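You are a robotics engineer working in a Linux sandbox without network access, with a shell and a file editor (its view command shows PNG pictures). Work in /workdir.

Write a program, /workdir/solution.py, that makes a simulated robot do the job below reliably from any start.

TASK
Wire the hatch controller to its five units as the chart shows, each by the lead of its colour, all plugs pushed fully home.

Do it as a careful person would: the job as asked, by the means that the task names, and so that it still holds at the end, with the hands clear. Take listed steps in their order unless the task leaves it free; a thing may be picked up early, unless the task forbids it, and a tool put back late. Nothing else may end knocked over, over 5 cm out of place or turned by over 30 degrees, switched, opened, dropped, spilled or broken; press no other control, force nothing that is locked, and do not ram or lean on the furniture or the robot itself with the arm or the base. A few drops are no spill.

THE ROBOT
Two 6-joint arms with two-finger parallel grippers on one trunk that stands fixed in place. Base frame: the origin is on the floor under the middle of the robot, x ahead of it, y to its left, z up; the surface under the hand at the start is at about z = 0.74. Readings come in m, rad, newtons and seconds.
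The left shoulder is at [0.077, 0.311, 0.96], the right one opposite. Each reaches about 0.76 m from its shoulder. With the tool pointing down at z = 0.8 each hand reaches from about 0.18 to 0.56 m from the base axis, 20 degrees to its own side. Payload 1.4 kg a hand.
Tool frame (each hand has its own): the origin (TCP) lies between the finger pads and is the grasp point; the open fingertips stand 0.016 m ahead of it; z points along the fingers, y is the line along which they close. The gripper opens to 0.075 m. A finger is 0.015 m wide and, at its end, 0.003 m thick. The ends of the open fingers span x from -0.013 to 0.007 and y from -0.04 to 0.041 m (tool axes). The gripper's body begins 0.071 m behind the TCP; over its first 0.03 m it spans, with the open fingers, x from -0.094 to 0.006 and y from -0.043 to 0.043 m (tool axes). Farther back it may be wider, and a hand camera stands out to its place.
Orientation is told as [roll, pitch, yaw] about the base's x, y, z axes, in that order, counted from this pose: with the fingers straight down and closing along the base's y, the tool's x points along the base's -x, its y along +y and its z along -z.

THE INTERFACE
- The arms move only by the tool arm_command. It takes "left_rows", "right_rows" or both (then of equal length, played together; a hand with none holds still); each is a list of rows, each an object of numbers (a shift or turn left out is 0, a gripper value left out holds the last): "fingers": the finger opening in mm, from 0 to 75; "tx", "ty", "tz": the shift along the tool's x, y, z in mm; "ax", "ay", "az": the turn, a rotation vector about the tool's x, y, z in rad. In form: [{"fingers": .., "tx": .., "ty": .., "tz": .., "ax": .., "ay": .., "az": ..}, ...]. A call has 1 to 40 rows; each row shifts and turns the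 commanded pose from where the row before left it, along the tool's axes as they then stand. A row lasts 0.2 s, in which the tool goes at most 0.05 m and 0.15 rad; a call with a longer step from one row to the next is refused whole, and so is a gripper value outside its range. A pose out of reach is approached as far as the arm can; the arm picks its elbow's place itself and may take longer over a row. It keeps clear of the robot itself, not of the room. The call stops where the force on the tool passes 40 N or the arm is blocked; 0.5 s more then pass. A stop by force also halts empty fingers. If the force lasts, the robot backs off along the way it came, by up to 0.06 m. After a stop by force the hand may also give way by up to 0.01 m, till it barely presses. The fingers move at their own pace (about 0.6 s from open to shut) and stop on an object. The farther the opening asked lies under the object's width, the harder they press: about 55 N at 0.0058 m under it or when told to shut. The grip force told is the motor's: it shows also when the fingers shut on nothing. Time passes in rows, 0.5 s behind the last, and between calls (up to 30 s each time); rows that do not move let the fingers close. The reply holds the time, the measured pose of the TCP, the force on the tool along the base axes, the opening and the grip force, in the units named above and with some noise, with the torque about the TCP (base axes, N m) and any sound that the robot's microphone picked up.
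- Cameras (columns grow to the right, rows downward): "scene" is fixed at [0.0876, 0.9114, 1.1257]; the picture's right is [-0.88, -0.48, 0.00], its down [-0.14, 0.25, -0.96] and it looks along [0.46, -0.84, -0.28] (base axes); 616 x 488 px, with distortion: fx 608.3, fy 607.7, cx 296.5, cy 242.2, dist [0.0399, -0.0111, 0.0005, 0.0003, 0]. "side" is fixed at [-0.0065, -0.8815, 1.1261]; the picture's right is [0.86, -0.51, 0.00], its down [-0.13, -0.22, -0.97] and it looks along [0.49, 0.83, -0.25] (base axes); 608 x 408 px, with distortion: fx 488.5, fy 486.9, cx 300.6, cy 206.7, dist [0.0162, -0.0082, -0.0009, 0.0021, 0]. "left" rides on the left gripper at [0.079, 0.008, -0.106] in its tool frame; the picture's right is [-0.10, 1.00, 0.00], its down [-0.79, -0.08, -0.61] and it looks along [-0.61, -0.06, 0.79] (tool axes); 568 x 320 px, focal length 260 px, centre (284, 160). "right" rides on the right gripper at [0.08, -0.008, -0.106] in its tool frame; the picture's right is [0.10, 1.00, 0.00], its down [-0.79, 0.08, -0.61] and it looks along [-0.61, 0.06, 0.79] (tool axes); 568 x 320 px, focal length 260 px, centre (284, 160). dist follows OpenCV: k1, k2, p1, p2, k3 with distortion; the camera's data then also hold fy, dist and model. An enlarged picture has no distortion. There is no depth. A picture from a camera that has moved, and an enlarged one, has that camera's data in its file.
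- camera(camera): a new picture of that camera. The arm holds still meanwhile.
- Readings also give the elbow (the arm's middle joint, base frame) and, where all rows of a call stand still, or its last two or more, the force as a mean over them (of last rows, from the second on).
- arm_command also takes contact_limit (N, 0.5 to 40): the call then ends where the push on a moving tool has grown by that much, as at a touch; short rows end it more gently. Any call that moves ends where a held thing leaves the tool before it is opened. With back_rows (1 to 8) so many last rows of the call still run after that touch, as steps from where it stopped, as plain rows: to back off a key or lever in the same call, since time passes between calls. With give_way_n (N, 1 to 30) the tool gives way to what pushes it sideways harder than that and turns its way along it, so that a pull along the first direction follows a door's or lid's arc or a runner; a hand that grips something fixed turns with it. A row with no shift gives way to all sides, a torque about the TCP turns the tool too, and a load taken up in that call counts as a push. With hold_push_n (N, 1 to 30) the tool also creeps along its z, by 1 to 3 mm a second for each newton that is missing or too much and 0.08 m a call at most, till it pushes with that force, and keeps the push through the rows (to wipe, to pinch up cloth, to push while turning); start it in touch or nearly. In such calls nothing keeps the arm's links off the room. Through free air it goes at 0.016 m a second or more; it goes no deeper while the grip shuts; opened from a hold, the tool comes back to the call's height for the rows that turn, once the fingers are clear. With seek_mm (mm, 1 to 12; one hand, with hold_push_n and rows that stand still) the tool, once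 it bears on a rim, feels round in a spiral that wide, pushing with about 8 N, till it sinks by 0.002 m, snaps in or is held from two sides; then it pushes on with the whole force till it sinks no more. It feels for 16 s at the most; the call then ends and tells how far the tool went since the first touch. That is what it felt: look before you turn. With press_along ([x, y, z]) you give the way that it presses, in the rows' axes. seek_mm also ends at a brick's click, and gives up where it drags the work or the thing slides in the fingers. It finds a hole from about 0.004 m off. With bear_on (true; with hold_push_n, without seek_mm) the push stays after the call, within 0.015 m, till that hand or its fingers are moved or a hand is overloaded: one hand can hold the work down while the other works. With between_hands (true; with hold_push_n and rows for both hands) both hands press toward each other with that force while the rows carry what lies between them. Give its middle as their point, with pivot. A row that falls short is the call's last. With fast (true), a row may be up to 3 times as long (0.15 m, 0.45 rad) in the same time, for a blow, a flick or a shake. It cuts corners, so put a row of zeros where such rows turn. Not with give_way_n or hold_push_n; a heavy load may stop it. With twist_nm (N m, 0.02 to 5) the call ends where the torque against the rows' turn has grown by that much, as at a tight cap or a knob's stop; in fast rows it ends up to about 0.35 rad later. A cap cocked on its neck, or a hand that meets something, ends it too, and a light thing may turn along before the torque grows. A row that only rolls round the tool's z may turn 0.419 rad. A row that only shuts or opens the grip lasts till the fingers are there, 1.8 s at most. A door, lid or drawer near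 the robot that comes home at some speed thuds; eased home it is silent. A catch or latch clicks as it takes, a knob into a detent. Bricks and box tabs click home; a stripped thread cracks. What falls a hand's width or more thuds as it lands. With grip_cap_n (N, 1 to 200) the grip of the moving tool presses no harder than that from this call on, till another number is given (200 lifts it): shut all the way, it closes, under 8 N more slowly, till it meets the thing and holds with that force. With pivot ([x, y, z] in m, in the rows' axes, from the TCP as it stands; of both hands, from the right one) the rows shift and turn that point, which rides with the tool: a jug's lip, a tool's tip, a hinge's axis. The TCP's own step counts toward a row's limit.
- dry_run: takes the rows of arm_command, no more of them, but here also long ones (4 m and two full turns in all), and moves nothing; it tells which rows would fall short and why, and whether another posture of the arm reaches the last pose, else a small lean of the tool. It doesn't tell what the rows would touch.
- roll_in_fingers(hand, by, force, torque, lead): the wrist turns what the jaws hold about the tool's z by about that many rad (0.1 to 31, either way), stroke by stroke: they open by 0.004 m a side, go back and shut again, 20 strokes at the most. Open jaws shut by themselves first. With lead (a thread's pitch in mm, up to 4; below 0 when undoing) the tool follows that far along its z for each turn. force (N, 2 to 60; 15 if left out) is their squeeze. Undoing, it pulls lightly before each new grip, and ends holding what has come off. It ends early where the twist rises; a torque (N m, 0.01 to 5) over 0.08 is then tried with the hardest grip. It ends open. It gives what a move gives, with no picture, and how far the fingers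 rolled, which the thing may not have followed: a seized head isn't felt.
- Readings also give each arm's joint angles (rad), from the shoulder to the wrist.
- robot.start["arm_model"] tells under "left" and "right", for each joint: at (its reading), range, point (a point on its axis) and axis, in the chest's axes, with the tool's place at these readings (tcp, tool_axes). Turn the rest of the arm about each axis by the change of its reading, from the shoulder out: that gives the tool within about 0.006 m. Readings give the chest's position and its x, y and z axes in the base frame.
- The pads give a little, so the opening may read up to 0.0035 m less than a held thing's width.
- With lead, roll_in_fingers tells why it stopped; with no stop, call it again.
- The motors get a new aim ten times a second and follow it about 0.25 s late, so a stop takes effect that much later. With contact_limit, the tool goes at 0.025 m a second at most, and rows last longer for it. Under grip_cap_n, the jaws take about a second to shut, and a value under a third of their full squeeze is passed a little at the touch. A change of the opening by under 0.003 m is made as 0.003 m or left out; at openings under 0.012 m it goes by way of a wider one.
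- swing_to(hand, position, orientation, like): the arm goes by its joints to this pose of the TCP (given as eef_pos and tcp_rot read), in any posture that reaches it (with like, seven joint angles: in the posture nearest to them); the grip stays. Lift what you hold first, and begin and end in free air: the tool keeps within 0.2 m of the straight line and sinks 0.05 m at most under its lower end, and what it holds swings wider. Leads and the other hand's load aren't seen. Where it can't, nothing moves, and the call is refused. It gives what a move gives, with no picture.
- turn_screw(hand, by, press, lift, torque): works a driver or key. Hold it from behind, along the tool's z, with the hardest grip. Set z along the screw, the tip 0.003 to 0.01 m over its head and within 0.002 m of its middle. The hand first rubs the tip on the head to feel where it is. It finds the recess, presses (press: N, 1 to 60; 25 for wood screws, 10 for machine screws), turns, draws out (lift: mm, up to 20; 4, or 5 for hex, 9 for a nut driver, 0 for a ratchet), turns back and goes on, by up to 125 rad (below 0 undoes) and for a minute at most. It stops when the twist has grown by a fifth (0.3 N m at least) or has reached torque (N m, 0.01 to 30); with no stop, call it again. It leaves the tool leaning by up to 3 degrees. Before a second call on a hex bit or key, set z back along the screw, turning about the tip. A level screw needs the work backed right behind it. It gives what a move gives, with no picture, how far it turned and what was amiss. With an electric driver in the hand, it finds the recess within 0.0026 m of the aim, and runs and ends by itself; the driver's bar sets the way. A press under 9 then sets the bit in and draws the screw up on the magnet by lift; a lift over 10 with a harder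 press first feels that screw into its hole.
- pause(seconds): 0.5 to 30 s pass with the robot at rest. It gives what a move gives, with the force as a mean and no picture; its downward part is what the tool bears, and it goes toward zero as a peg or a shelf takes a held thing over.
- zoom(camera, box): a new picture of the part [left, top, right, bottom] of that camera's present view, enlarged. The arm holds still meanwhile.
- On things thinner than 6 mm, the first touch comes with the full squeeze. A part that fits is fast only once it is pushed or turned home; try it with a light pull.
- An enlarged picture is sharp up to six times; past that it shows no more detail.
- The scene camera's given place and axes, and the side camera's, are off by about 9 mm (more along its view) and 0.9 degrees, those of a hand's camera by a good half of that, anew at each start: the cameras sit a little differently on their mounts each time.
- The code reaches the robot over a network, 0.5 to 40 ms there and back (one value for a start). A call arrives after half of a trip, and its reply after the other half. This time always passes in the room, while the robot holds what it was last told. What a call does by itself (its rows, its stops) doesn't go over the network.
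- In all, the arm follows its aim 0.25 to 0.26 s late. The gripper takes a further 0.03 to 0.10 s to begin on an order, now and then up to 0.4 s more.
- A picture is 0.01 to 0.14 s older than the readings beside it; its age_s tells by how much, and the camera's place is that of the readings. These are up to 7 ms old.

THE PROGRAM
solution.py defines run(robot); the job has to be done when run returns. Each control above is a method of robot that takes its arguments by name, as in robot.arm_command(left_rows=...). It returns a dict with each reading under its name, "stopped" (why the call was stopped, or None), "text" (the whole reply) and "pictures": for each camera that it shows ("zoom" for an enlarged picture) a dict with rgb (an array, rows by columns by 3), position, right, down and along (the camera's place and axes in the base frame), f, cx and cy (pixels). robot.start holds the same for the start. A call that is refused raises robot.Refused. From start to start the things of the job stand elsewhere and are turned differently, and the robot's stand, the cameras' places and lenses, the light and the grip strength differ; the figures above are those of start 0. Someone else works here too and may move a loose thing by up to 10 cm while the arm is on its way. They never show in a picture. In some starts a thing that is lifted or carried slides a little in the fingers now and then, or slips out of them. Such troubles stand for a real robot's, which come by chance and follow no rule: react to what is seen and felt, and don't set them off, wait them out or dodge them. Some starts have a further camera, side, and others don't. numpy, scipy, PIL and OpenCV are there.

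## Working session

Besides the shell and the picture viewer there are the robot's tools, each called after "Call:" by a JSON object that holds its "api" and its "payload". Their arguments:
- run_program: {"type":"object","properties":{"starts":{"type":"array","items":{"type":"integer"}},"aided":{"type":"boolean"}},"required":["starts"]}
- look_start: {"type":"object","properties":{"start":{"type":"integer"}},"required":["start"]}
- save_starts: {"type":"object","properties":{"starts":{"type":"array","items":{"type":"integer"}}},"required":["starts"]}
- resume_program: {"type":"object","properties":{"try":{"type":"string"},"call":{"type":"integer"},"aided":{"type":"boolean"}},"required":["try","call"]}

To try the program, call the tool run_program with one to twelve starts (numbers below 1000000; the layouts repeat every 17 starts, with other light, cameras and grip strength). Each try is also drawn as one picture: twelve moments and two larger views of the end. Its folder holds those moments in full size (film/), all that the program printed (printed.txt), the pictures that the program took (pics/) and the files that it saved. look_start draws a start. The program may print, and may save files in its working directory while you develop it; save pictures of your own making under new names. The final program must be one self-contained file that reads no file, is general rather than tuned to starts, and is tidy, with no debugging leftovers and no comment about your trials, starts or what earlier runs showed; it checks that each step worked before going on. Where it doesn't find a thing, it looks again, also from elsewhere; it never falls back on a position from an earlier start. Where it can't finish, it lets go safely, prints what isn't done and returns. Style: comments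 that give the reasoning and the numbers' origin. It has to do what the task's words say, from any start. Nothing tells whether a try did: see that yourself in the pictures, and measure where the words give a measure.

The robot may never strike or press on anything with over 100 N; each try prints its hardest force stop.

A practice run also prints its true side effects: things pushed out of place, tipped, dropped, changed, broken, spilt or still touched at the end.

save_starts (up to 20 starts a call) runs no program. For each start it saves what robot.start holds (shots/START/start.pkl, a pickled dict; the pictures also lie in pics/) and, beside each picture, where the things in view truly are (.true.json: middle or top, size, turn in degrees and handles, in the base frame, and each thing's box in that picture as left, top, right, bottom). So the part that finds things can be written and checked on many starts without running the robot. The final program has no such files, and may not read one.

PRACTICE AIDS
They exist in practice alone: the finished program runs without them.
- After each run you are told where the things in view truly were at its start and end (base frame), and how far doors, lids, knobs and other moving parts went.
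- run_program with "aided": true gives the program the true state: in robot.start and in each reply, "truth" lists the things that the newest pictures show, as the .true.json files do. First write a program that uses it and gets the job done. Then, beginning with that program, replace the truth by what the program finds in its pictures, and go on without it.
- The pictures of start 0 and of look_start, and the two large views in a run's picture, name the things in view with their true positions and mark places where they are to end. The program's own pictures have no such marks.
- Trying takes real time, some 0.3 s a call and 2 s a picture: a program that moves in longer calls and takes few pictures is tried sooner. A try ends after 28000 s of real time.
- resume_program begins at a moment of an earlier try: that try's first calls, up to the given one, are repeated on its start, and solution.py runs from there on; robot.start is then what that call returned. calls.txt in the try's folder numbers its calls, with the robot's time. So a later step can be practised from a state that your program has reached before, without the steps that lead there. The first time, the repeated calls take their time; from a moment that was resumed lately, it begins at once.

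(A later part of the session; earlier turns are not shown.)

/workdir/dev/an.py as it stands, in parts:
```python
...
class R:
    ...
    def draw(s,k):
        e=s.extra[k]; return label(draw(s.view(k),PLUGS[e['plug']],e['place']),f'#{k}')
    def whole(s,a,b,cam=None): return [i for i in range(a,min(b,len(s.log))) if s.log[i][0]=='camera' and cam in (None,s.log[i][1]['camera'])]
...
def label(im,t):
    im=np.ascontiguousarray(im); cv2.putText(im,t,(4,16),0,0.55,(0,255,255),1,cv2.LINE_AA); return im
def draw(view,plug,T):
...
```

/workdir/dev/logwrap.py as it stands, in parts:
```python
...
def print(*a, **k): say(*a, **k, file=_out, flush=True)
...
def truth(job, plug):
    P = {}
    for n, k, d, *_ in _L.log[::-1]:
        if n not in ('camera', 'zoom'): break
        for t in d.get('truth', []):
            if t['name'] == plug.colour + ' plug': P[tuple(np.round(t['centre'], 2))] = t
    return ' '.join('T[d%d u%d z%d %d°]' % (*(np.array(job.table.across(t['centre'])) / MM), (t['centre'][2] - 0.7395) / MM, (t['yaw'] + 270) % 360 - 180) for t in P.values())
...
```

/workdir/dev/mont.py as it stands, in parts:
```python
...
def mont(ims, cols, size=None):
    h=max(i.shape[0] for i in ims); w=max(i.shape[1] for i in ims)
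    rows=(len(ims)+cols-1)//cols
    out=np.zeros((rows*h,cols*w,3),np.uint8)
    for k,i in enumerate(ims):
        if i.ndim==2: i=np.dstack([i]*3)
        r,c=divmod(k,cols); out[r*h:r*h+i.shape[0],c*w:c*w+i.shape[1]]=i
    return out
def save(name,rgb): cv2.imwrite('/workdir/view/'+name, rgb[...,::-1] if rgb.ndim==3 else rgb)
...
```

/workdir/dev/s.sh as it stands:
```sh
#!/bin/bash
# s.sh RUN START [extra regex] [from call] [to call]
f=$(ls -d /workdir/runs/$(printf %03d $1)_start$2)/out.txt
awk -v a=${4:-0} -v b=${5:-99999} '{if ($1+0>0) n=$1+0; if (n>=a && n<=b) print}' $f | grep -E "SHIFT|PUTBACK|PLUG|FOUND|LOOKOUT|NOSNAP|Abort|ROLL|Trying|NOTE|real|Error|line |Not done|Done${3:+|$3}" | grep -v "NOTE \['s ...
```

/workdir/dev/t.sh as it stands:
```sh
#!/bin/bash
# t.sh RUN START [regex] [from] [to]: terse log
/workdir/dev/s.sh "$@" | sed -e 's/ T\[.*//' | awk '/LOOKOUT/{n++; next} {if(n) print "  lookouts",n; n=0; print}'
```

```bash
cd /workdir; dev/t.sh 14 21 "close|hold|down|width" 135 182; dev/py <<'EOF'
r=R(14,21)
for i in range(136,150):
    o=r.log[i][2]
    if 'left_eef_pos' in o: print(i,r.log[i][0],len(r.log[i][1].get('left_rows',[])),o['left_eef_pos'],o['left_wrist_force'],o['left_moment'],o['left_gripper_width'],r.q(i,'left'))
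r=R(14,18)
for i in range(245,463):
    for t in r.log[i][2].get('truth',[]):
        if t['name']=='white plug' and t['centre'][1]>0.39: print(i,t['yaw'],end='; ')
EOF
```

```text
 135 82 FOUND white (d169 u-256 -23°)0.96 (d192 u-202 -22°)0.92
 135 82 PLUG LAMP white left (d169 u-256 -23°) 
 139 87 close white 0.95 93 [-1.19 0.47 1.04 0.01 0.42 -0.05] #13
 139 87 hold F35 b16 {14: 0.0, 16: 0.0, 19: 0.0, 22: 0.0} 
 143 89 close white 0.91 73 [ 1.14 0.27 -0.46 -0.14 0.87 -0.25] #14
 144 91 down [-5.72 -1.49 -0.76] 
 145 92 down [-5.6 -1.19 -0.97] 
 ! stopped in row 1 (left hand): the force on the tool passed its limit at 40 N (the readings are from after the stop).
 169 100 FOUND white (d168 u-255 -22°)0.97 (d193 u-202 -22°)0.94
 169 100 PLUG LAMP white left (d168 u-255 -22°) 
 173 105 close white 0.95 94 [-0.85 0.48 0.82 -0.2 0.61 -0.13] #23
 173 105 hold F35 b16 {14: 0.0, 16: 0.0, 19: 0.0, 22: 0.0} 
 177 106 close white 0.93 74 [ 0.5 0.1 -0.41 -0.11 1.05 -0.14] #24
 178 109 down [-1.36 -1.38 -0.37] 
 179 110 width -1.60 
139 arm_command 4 [0.3243, 0.2596, 0.7822] [-0.1, -1.1, 2.3] [0.01, 0.06, 0.04] 0.0231 [ 0.05  0.09  2.77 -0.29  1.34 -0.28]
143 arm_command 8 [0.3209, 0.2599, 0.7565] [-6.4, 3.1, 15.0] [0.18, 0.08, 0.01] 0.0229 [ 0.06  0.23  2.78 -0.43  1.35 -0.28]
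144 arm_command 3 [0.3212, 0.2601, 0.7564] [-11.0, 2.0, 16.7] [0.19, -0.05, 0.11] 0.0229 [ 0.06  0.23  2.77 -0.42  1.35 -0.28]
145 arm_command 1 [0.3227, 0.2598, 0.7567] [0.6, 0.1, -0.5] [-0.02, -0.03, -0.01] 0.0176 [ 0.06  0.24  2.77 -0.43  1.36 -0.28]
146 pause 0 [0.3227, 0.2599, 0.7567] [0.7, 0.3, -0.3] [-0.02, 0.02, -0.01] 0.0176 [ 0.06  0.24  2.77 -0.43  1.36 -0.28]
147 swing_to 0 [0.3228, 0.26, 0.7567] [-0.3, -0.7, 0.0] [-0.06, -0.03, 0.01] 0.0176 [ 0.06  0.24  2.77 -0.43  1.36 -0.28]
148 arm_command 5 [0.3251, 0.2598, 0.7996] [-0.8, -0.5, -4.6] [0.01, -0.1, -0.05] 0.0176 [ 0.06  0.    2.72 -0.15  1.36 -0.28]
149 arm_command 10 [0.2236, 0.4376, 0.9983] [-2.3, -3.4, -3.9] [0.03, -0.03, 0.04] 0.0176 [-0.66 -0.22  1.93  1.35  1.38 -1.09]
245 -90.0; 246 -90.0; 247 -90.0; 248 -90.0; 249 -90.0; 250 -90.0; 251 -90.0; 252 -90.0; 253 -90.0; 254 -90.0; 255 -90.0; 256 -90.0; 257 -90.0; 258 -90.0; 259 -90.0; 260 -90.0; 261 -90.0; 262 -90.0; 263 -90.0; 264 -90.0; 265 -90.0; 266 -90.0; 267 -90.0; 268 -90.0; 269 -90.0; 270 -90.0; 271 -90.0; 272 -90.0; 273 -90.0; 274 -90.0; 275 -90.0; 276 -90.0; 277 -90.0; 278 -90.0; 279 -90.0; 280 -90.0; 281 -90.0; 282 -90.0; 283 -90.0; 284 -90.0; 285 -90.0; 286 -90.0; 287 -90.0; 288 -90.0; 289 -90.0; 290 -90.0; 291 -90.0; 292 -90.0; 293 -90.0; 294 -90.0; 295 -90.0; 296 -90.0; 297 -90.0; 298 -90.0; 299 -90.0; 300 -90.0; 301 -90.0; 302 -90.0; 303 -90.0; 304 -90.0; 305 -90.0; 306 -90.0; 307 -90.0; 308 -90.0; 309 -90.0; 310 -90.0; 311 -90.0; 312 -90.0; 313 -90.0; 314 -90.0; 315 -90.0; 316 -90.0; 317 -90.0; 318 -90.0; 319 -90.0; 320 -90.0; 321 -90.0; 322 -90.0; 323 -90.0; 324 -90.0; 325 -90.0; 326 -90.0; 327 -90.0; 328 -90.0; 329 -90.0; 330 -90.0; 331 -90.0; 332 -90.0; 333 -90.0; 334 -90.0; 335 -90.0; 336 -90.0; 337 -90.0; 338 -90.0; 339 -90.0; 340 -90.0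; 341 -90.0; 342 -90.0; 343 -90.0; 344 -90.0; 345 -90.0; 346 -90.0; 347 -90.0; 348 -90.0; 349 -90.0; 350 -90.0; 351 -90.0; 352 -90.0; 353 -90.0; 354 -90.0; 355 -90.0; 356 -90.0; 357 -90.0; 358 -90.0; 359 -90.0; 360 -90.0; 361 -90.0; 362 -90.0; 363 -90.0; 364 -90.0; 365 -90.0; 366 -90.0; 367 -90.0; 368 -90.0; 369 -90.0; 370 -90.0; 371 -90.0; 372 -90.0; 373 -90.0; 374 -90.0; 375 -90.0; 376 -90.0; 377 -90.0; 378 -90.0; 379 -90.0; 380 -90.0; 381 -90.0; 382 -90.0; 383 -90.0; 384 -90.0; 385 -90.0; 386 -90.0; 387 -90.0; 388 -90.0; 389 -90.0; 390 -90.0; 391 -90.0; 392 -90.0; 393 -90.0; 394 -90.0; 395 -90.0; 396 -90.0; 397 -90.0; 398 -90.0; 399 -90.0; 400 -90.0; 401 -90.0; 402 -90.0; 403 -90.0; 404 -90.0; 405 -90.0; 406 -90.0; 407 -90.0; 408 -90.0; 409 -90.0; 410 -90.0; 411 -90.0; 412 -90.0; 413 -90.0; 414 -90.0; 415 -90.0; 416 -90.0; 417 -90.0; 418 -90.0; 419 -90.0; 420 -90.0; 421 -90.0; 422 -90.0; 423 -90.0; 424 -90.0; 425 -90.0; 426 -90.0; 427 -90.0; 428 -90.0; 429 -90.0; 430 -90.0; 431 -90.0; 432 -90.0; 433 -90.0; 434 -90.0; 435 -90.0; 436 -90.0; 437 -90.0; 438 -90.0; 439 -90.0; 440 -90.0; 441 -90.0; 442 -90.0; 443 -90.0; 444 -90.0; 445 -90.0; 446 -90.0; 447 -90.0; 448 -90.0; 449 -90.0; 450 -90.0; 451 -90.0; 452 -90.0; 453 -90.0; 454 -90.0; 455 -90.0; 456 -90.0; 457 -90.0; 458 -90.0; 459 -90.0; 460 -90.0; 461 -90.0; 462 -85.0; 
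```

```bash
cd /workdir; dev/py <<'EOF'
r=R(14,18)
ims=[label(r.im(i),str(i)) for i in (r.whole(310,322,'left')[:1]+r.whole(330,340)[:1]+r.whole(340,352,'left')[:1]+r.whole(451,460)+r.whole(462,470)[:1])]
save('a.png',mont(ims,3))
for i in range(458,468):
    o=r.log[i][2]
    if 'left_eef_pos' in o: print(i,r.log[i][0],len(r.log[i][1].get('left_rows',[])),o['left_eef_pos'],o['left_wrist_force'],o['left_gripper_width'],o.get('heard'))
EOF
```

```text
458 arm_command 7 [0.3402, 0.1444, 0.7602] [-2.8, 0.4, 6.4] 0.0271 None
459 arm_command 3 [0.3398, 0.1433, 0.7602] [-3.1, 1.4, 7.7] 0.0268 None
460 arm_command 1 [0.3418, 0.144, 0.7604] [-1.9, 0.9, 5.0] 0.0158 None
461 arm_command 4 [0.3426, 0.1444, 0.7982] [0.1, 0.4, -3.5] 0.0158 None
462 arm_command 14 [0.346, -0.1949, 0.8241] [-4.1, 7.6, -0.3] 0.0156 None
465 arm_command 7 [0.3442, -0.1971, 0.7675] [0.4, -0.7, 0.9] 0.0156 None
466 arm_command 1 [0.3429, -0.1959, 0.7641] [0.6, -1.1, 0.9] 0.0257 None
467 arm_command 4 [0.344, -0.1956, 0.8021] [0.8, -0.9, -2.6] 0.0257 None
```

View /workdir/view/a.png

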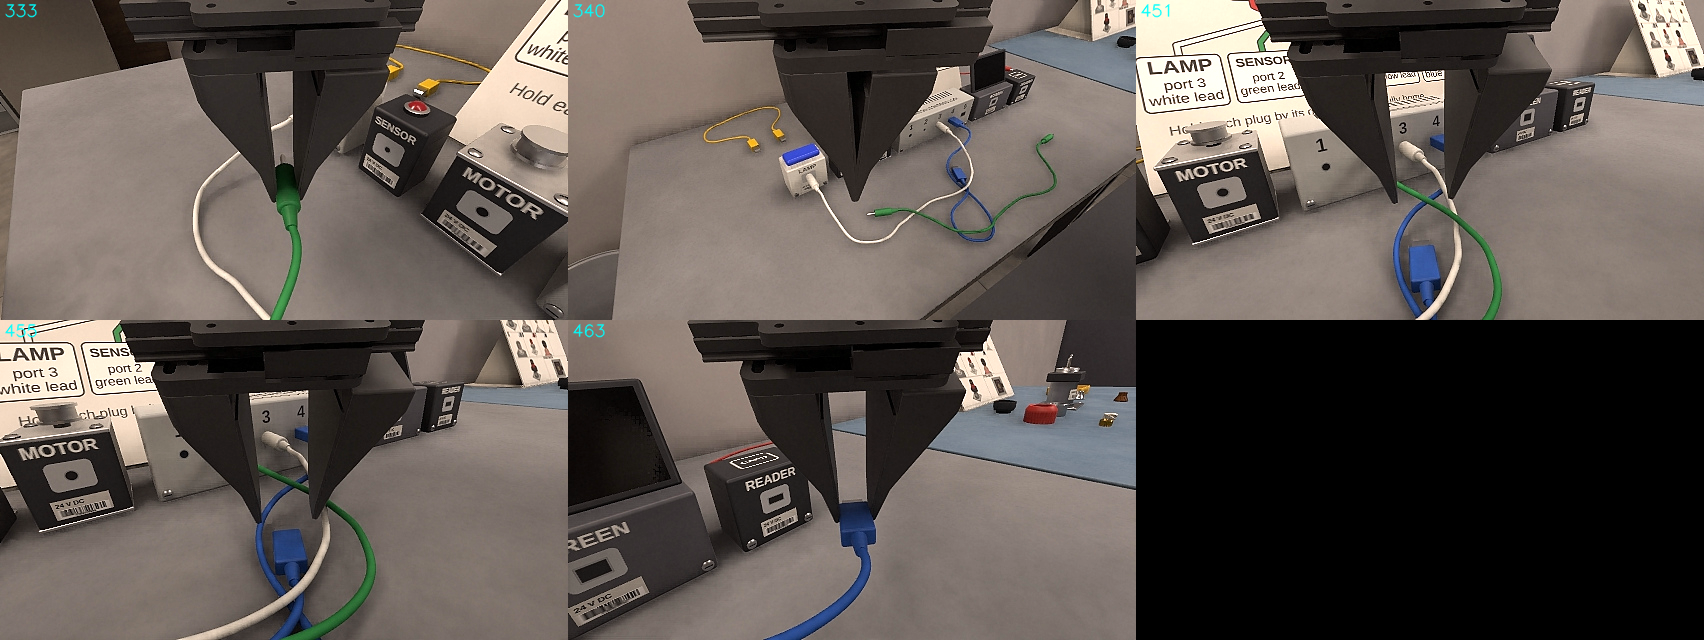

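```bash
cd /workdir; dev/py <<'EOF'
ims=[]
for n,st,a,b in ((14,18,321,352),(14,21,274,324),(14,32,246,277),(14,28,241,275)):
    r=R(n,st)
    for c in (a,b):
        i=r.whole(c-16,c,'right')[-1]; ims.append(label(r.im(i),'%d %d'%(st,i)))
    i=r.whole(a,a+8)[0]; ims.insert(-1,label(r.im(i),'%d %d'%(st,i)))
save('a.png',mont(ims,3))
EOF
```

```text
(no output)
```

View /workdir/view/a.png

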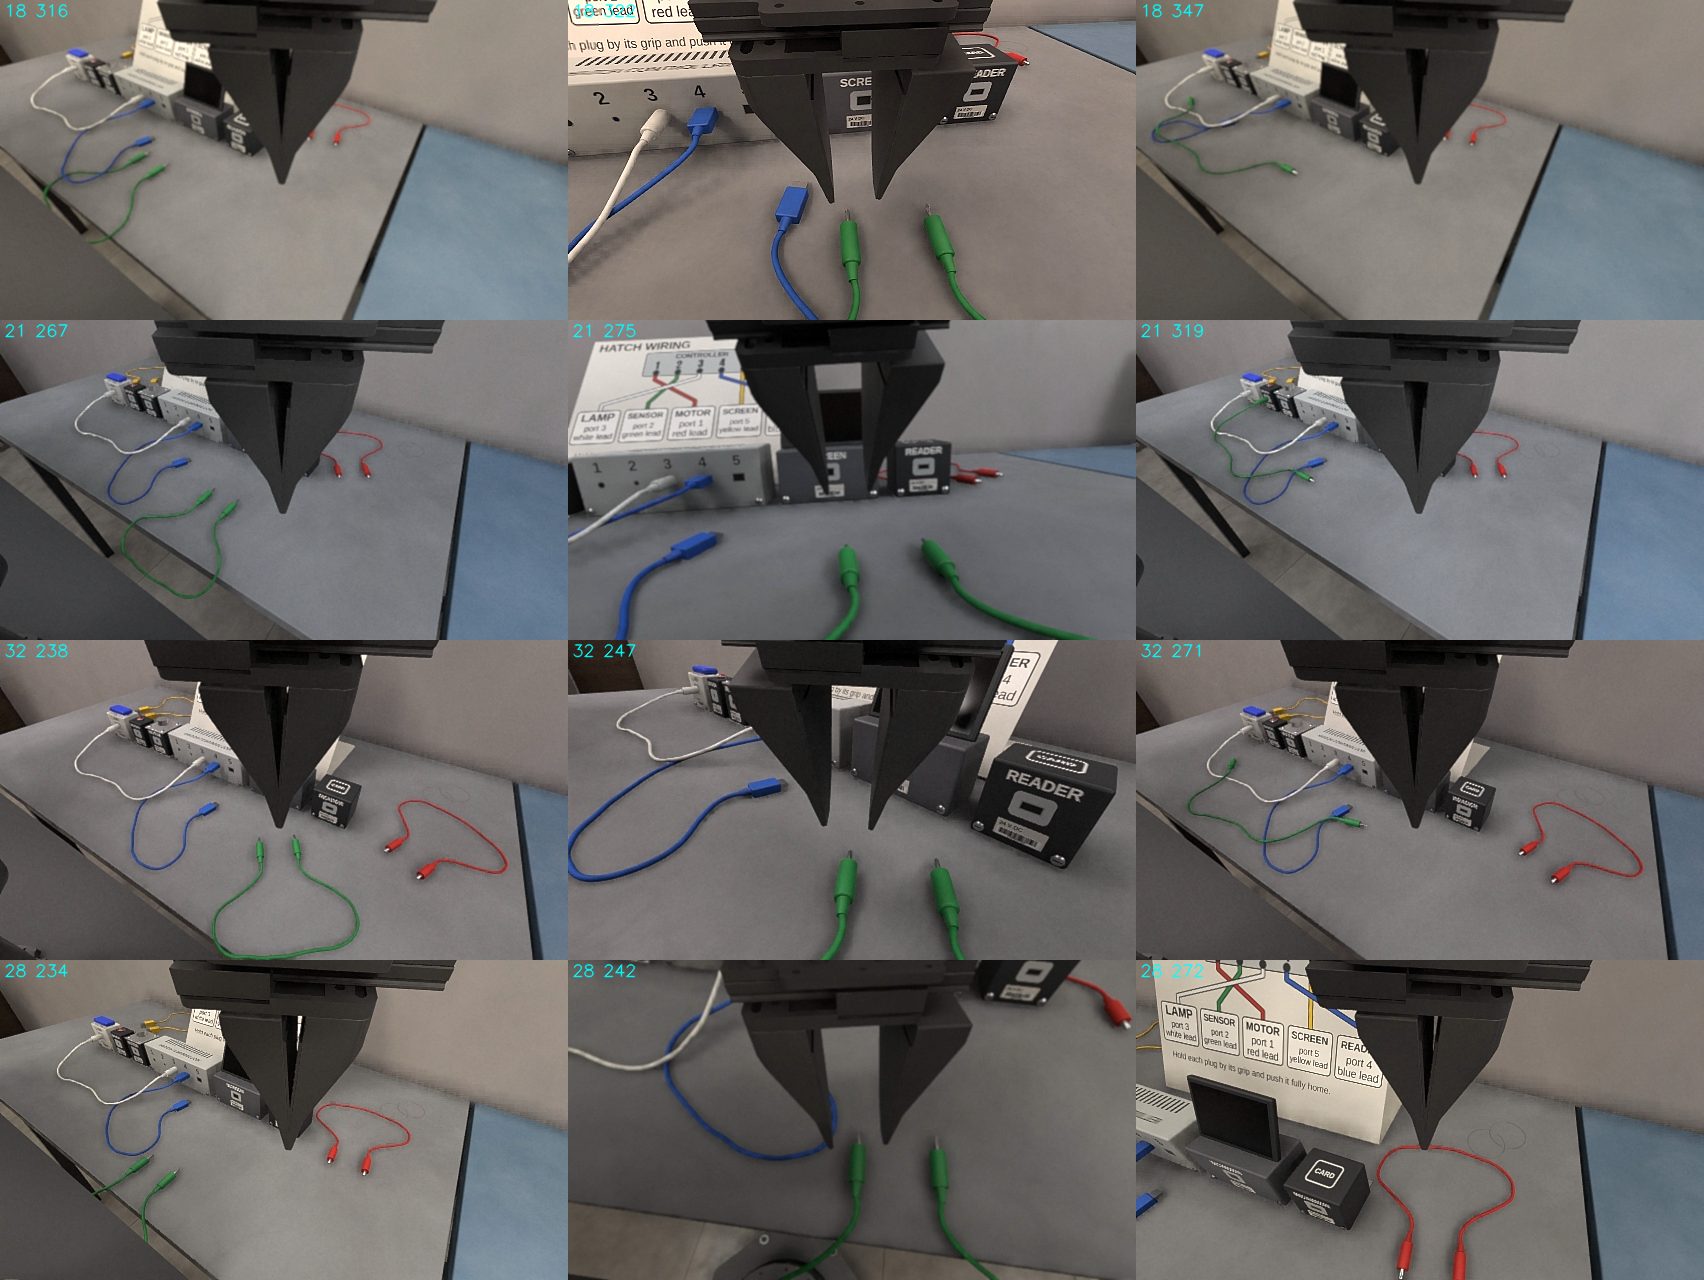

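```bash
cd /workdir; for s in 18 21 32; do grep -h " seated " runs/014_start$s/out.txt | tail -n +11 | sed -e 's/  */ /g' | cut -c1-90; done; grep -h -E " held " runs/014*/out.txt | sed -e 's/[][]/ /g' | awk '{if ($5^2>4 || $7^2>1.5 || $9^2>6) print}' | sed -e 's/  */ /g'; grep -h " enter " runs/014*/out.txt | grep -v "\[0. 0.\]" | sed -e 's/  */ /g'; grep -h " width " runs/014*/out.txt | awk '{print $4}' | sort -n | uniq -c | tr '\n' ';' | sed -e 's/  */ /g'
```

```text
 915 679 seated port 4 [ 0.23 0.02 -0.18 -0.21 0.47 -0.16] 1.00 149 #112
 916 679 seated LAMP [-0.14 -0.34 -0.16 0.01 -0.21 0.23] 0.51 21 #113
 917 679 seated port 3 [ 0.18 0.04 -0. -0.02 0.14 0.38] 0.97 117 #114
 918 679 seated SENSOR [-0.03 -0.14 -0.07 0.04 -0.09 0.19] 1.00 61 #115
 919 679 seated port 2 [ 0.2 0.01 -0.14 0.08 -0.1 0.24] 1.00 104 #116
 920 679 seated port 5 [ 0.14 0.04 -0.39 -0.32 0.16 -0.08] 1.00 168 #117
 921 679 seated MOTOR [ 0. 0.02 -0.09 -0.18 -0.02 -0.05] 1.00 79 #118
 922 679 seated port 1 [ 0.22 0.07 -0.11 0.21 -0.15 0.05] 1.00 96 #119
 928 686 seated READER [ 0.33 0.3 -0.04 0.1 -0.04 -0.27] 1.00 106 #120
 929 686 seated SCREEN [ 0.18 0.21 -0.27 -0.22 0.64 0.41] 1.00 158 #121
 935 692 seated LAMP [-0.82 -0.43 -0.05 -0.02 -1.44 2.62] 0.70 62 #122
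 751 574 seated LAMP [-0.03 -0.24 0.01 0.03 -0.96 0.72] 0.75 98 #99
 752 574 seated port 3 [ 0.21 -0.08 0.07 0. 0.02 0.05] 0.72 89 #100
 753 574 seated SENSOR [-0.25 -0.17 -0.13 -0.01 0.43 0.52] 1.00 113 #101
 754 574 seated port 2 [ 0.21 -0.09 -0.16 -0.11 0.41 -0.17] 1.00 114 #102
 755 574 seated MOTOR [-0.18 -0.04 -0.1 0.02 0.39 0.13] 1.00 112 #103
 756 574 seated port 1 [ 0.26 -0.1 -0.14 0.13 0.35 0.04] 1.00 115 #104
 762 581 seated port 4 [ 0.25 -0.15 -0.05 0.02 -0.21 0.14] 1.00 137 #105
 763 581 seated READER [ 0.3 0.04 0.07 0.27 0.48 -0.2 ] 1.00 141 #106
 764 581 seated SCREEN [-0.06 -0.07 -0.11 -0.27 0.12 -0.28] 0.98 133 #107
 765 581 seated port 5 [ 0.2 -0.09 -0.16 0.72 -0.03 0.13] 1.00 139 #108
 732 546 seated LAMP [-0.24 -0.24 0.03 0.07 -0.66 1.54] 0.86 98 #81
 733 546 seated SENSOR [-0.1 -0.09 -0.12 0.04 0.78 0.52] 1.00 130 #82
 734 546 seated MOTOR [-0.15 -0.05 -0.22 -0.24 0.48 -0.42] 1.00 139 #83
 740 552 seated port 4 [ 0.11 -0.13 -0.12 0.13 0.75 0.04] 0.92 134 #84
 741 552 seated port 3 [-0.08 -0.15 0.12 -0.05 -0.2 -0.15] 0.96 128 #85
 742 552 seated port 2 [ 0.06 -0.1 -0.14 0.15 0.21 -0.01] 1.00 136 #86
 743 552 seated READER [ 0.08 -0.03 0.01 -0.28 -0.14 0.11] 1.00 117 #87
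 744 552 seated SCREEN [ 0.09 -0. -0.31 -0.07 0.41 -0.38] 1.00 146 #88
 745 552 seated port 5 [-0.1 -0.35 -0.23 -0.76 0.4 -0.44] 1.00 151 #89
 746 552 seated port 1 [ 0.06 -0.16 -0.22 -0.43 -0.46 0.4 ] 1.00 146 #90
 136 86 held blue -0.56 -0.21 0.97 -0.86 -7.71 -0.39 0.76 87 15.80 #8
 889 656 held red -0.78 -0.34 0.41 0. -2.6 -0.63 0.68 60 11.40 #110
 1 -17.00; 8 -1.80; 1 -1.70; 8 -1.60; 1 -1.50; 12 -1.40; 2 -1.30; 10 -1.20; 8 -0.90; 1 -0.80; 2 -0.70;
```

```bash
cd /workdir; grep -B6 -A8 "width -17" runs/014*/out.txt | sed -e 's/  */ /g; s/runs.014_//' | cut -c1-150; dev/t.sh 14 18 "close|hold|down|width|held|enter" 120 150; dev/py <<'EOF'
r=R(14,18)
save('a.png',mont([r.draw(7),r.draw(8)],3))
for i in range(128,140): print(i,r.log[i][0],[(t[0].round(3).tolist(),t[1],t[2]) for t in r.truth(i,'blue')][:1])
EOF
```

```text
start21/out.txt- 539 387 hold F35 b22 {14: 0.16, 16: 0.18, 19: 0.18, 22: 0.14} 
start21/out.txt- 542 388 close yellow 0.85 99 [ 0.29 0.08 0.16 0.33 0.08 -0.09] #70
start21/out.txt- 542 388 recognise yellow [0.34 0.22 0.74] 0.85 0.85 100 #71
start21/out.txt- 542 388 recognise yellow [0.33 0.23 0.74] 0.85 0.85 99 #72
start21/out.txt- 543 391 down [ 7.29 -10.09 15.54] 
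start21/out.txt- 544 393 down [ 8.25 -8.38 14.72] 
start21/out.txt: 545 394 width -17.00 
start21/out.txt- 549 397 close yellow 0.79 100 [ 1.06 3.8 -0.49 0.49 -0.11 1.58] #73
start21/out.txt- 549 397 recognise yellow [0.34 0.22 0.74] 0.79 0.79 100 #74
start21/out.txt- 549 397 hold F39 b16 {14: 0.14, 16: 0.12, 19: 0.11} 
start21/out.txt- 552 399 close yellow 0.83 95 [-2.77 -2.24 1.6 0.17 0.38 -0.27] #75
start21/out.txt- 552 399 recognise yellow [0.33 0.22 0.74] 0.83 0.83 95 #76
start21/out.txt- 552 399 recognise yellow [0.33 0.23 0.74] 0.83 0.83 95 #77
start21/out.txt- 553 402 down [ 1.65 -1.89 3.14] 
start21/out.txt- 554 403 down [ 1.32 -1.29 0.97] 
 120 72 FOUND blue (d63 u-90 33°)1.00 (d89 u111 -16°)1.00
 120 72 PLUG port 4 blue left (d63 u-90 33°) 
 124 76 close blue 1.00 130 [ 0.87 0.27 -0.22 0.18 0.01 -0.5 ] #6
 124 76 hold F35 b16 {14: 0.0, 16: 0.0, 19: 0.0, 22: 0.0} 
 128 78 close blue 1.00 116 [ 0.15 -0.3 0.1 0.14 0.18 -0.11] #7
 129 80 down [-1.67 2.49 0.25] 
 130 81 width -1.20 
 136 86 held blue [-0.56 -0.21 0.97 -0.86 -7.71 -0.39] 0.76 87 15.80 #8
 149 95 enter port 4 [0. 0.] [-1.95 -0.7 -0.27] [ 1.33 -0.43 0.17] [ 3.97 -0.09 0.06] 
128 arm_command [([0.39, 0.191, 0.745], 34, 90)]
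129 arm_command [([0.389, 0.192, 0.745], 34, 90)]
130 arm_command [([0.39, 0.192, 0.787], 34, 90)]
131 arm_command [([0.401, 0.062, 0.798], 0, 99)]
132 arm_command [([0.398, 0.062, 0.776], -1, 98)]
133 camera [([0.398, 0.062, 0.776], -1, 98)]
134 zoom [([0.398, 0.062, 0.776], -1, 98)]
135 zoom [([0.398, 0.062, 0.776], -1, 98)]
136 arm_command [([0.419, 0.061, 0.779], 0, 91)]
137 camera [([0.419, 0.061, 0.779], 0, 91)]
138 zoom [([0.419, 0.061, 0.779], 0, 91)]
139 arm_command [([0.428, 0.061, 0.777], 0, 91)]
```

```bash
cd /workdir; ls; ls dev dev/parts; wc -l dev/parts/*
```

```text
dev
parts
pics
runs
shots
solution.py
start0
view
dev:
an.py
base0.py
body.pkl
build.sh
cals.pkl
ed.py
exp1.py
exp2.py
exp3.py
exp4.py
exp_common.py
kfit.py
kfit0.pkl
kfit12.pkl
kfit13.pkl
kfit16.pkl
kin.py
lib.py
logwrap.py
main.py
mock.py
mont.py
panels.pkl
parts_011
parts_013
parts_014
py
rowtex.py
rowtex2.py
s.sh
sfm.py
t.sh
t_block.py
t_cal.py
t_edge.py
t_find.py
t_k.py
t_mask.py
t_mock.py
t_rest.py
t_shape.py
tex.npy
wc: 'dev/parts/*': No such file or directory
```

```bash
cd /workdir; cat dev/parts/80_job*
```

```text
cat: 'dev/parts/80_job*': No such file or directory
```

```bash
cd /workdir; cat dev/parts/60_grip*
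```

```text
cat: 'dev/parts/60_grip*': No such file or directory
```

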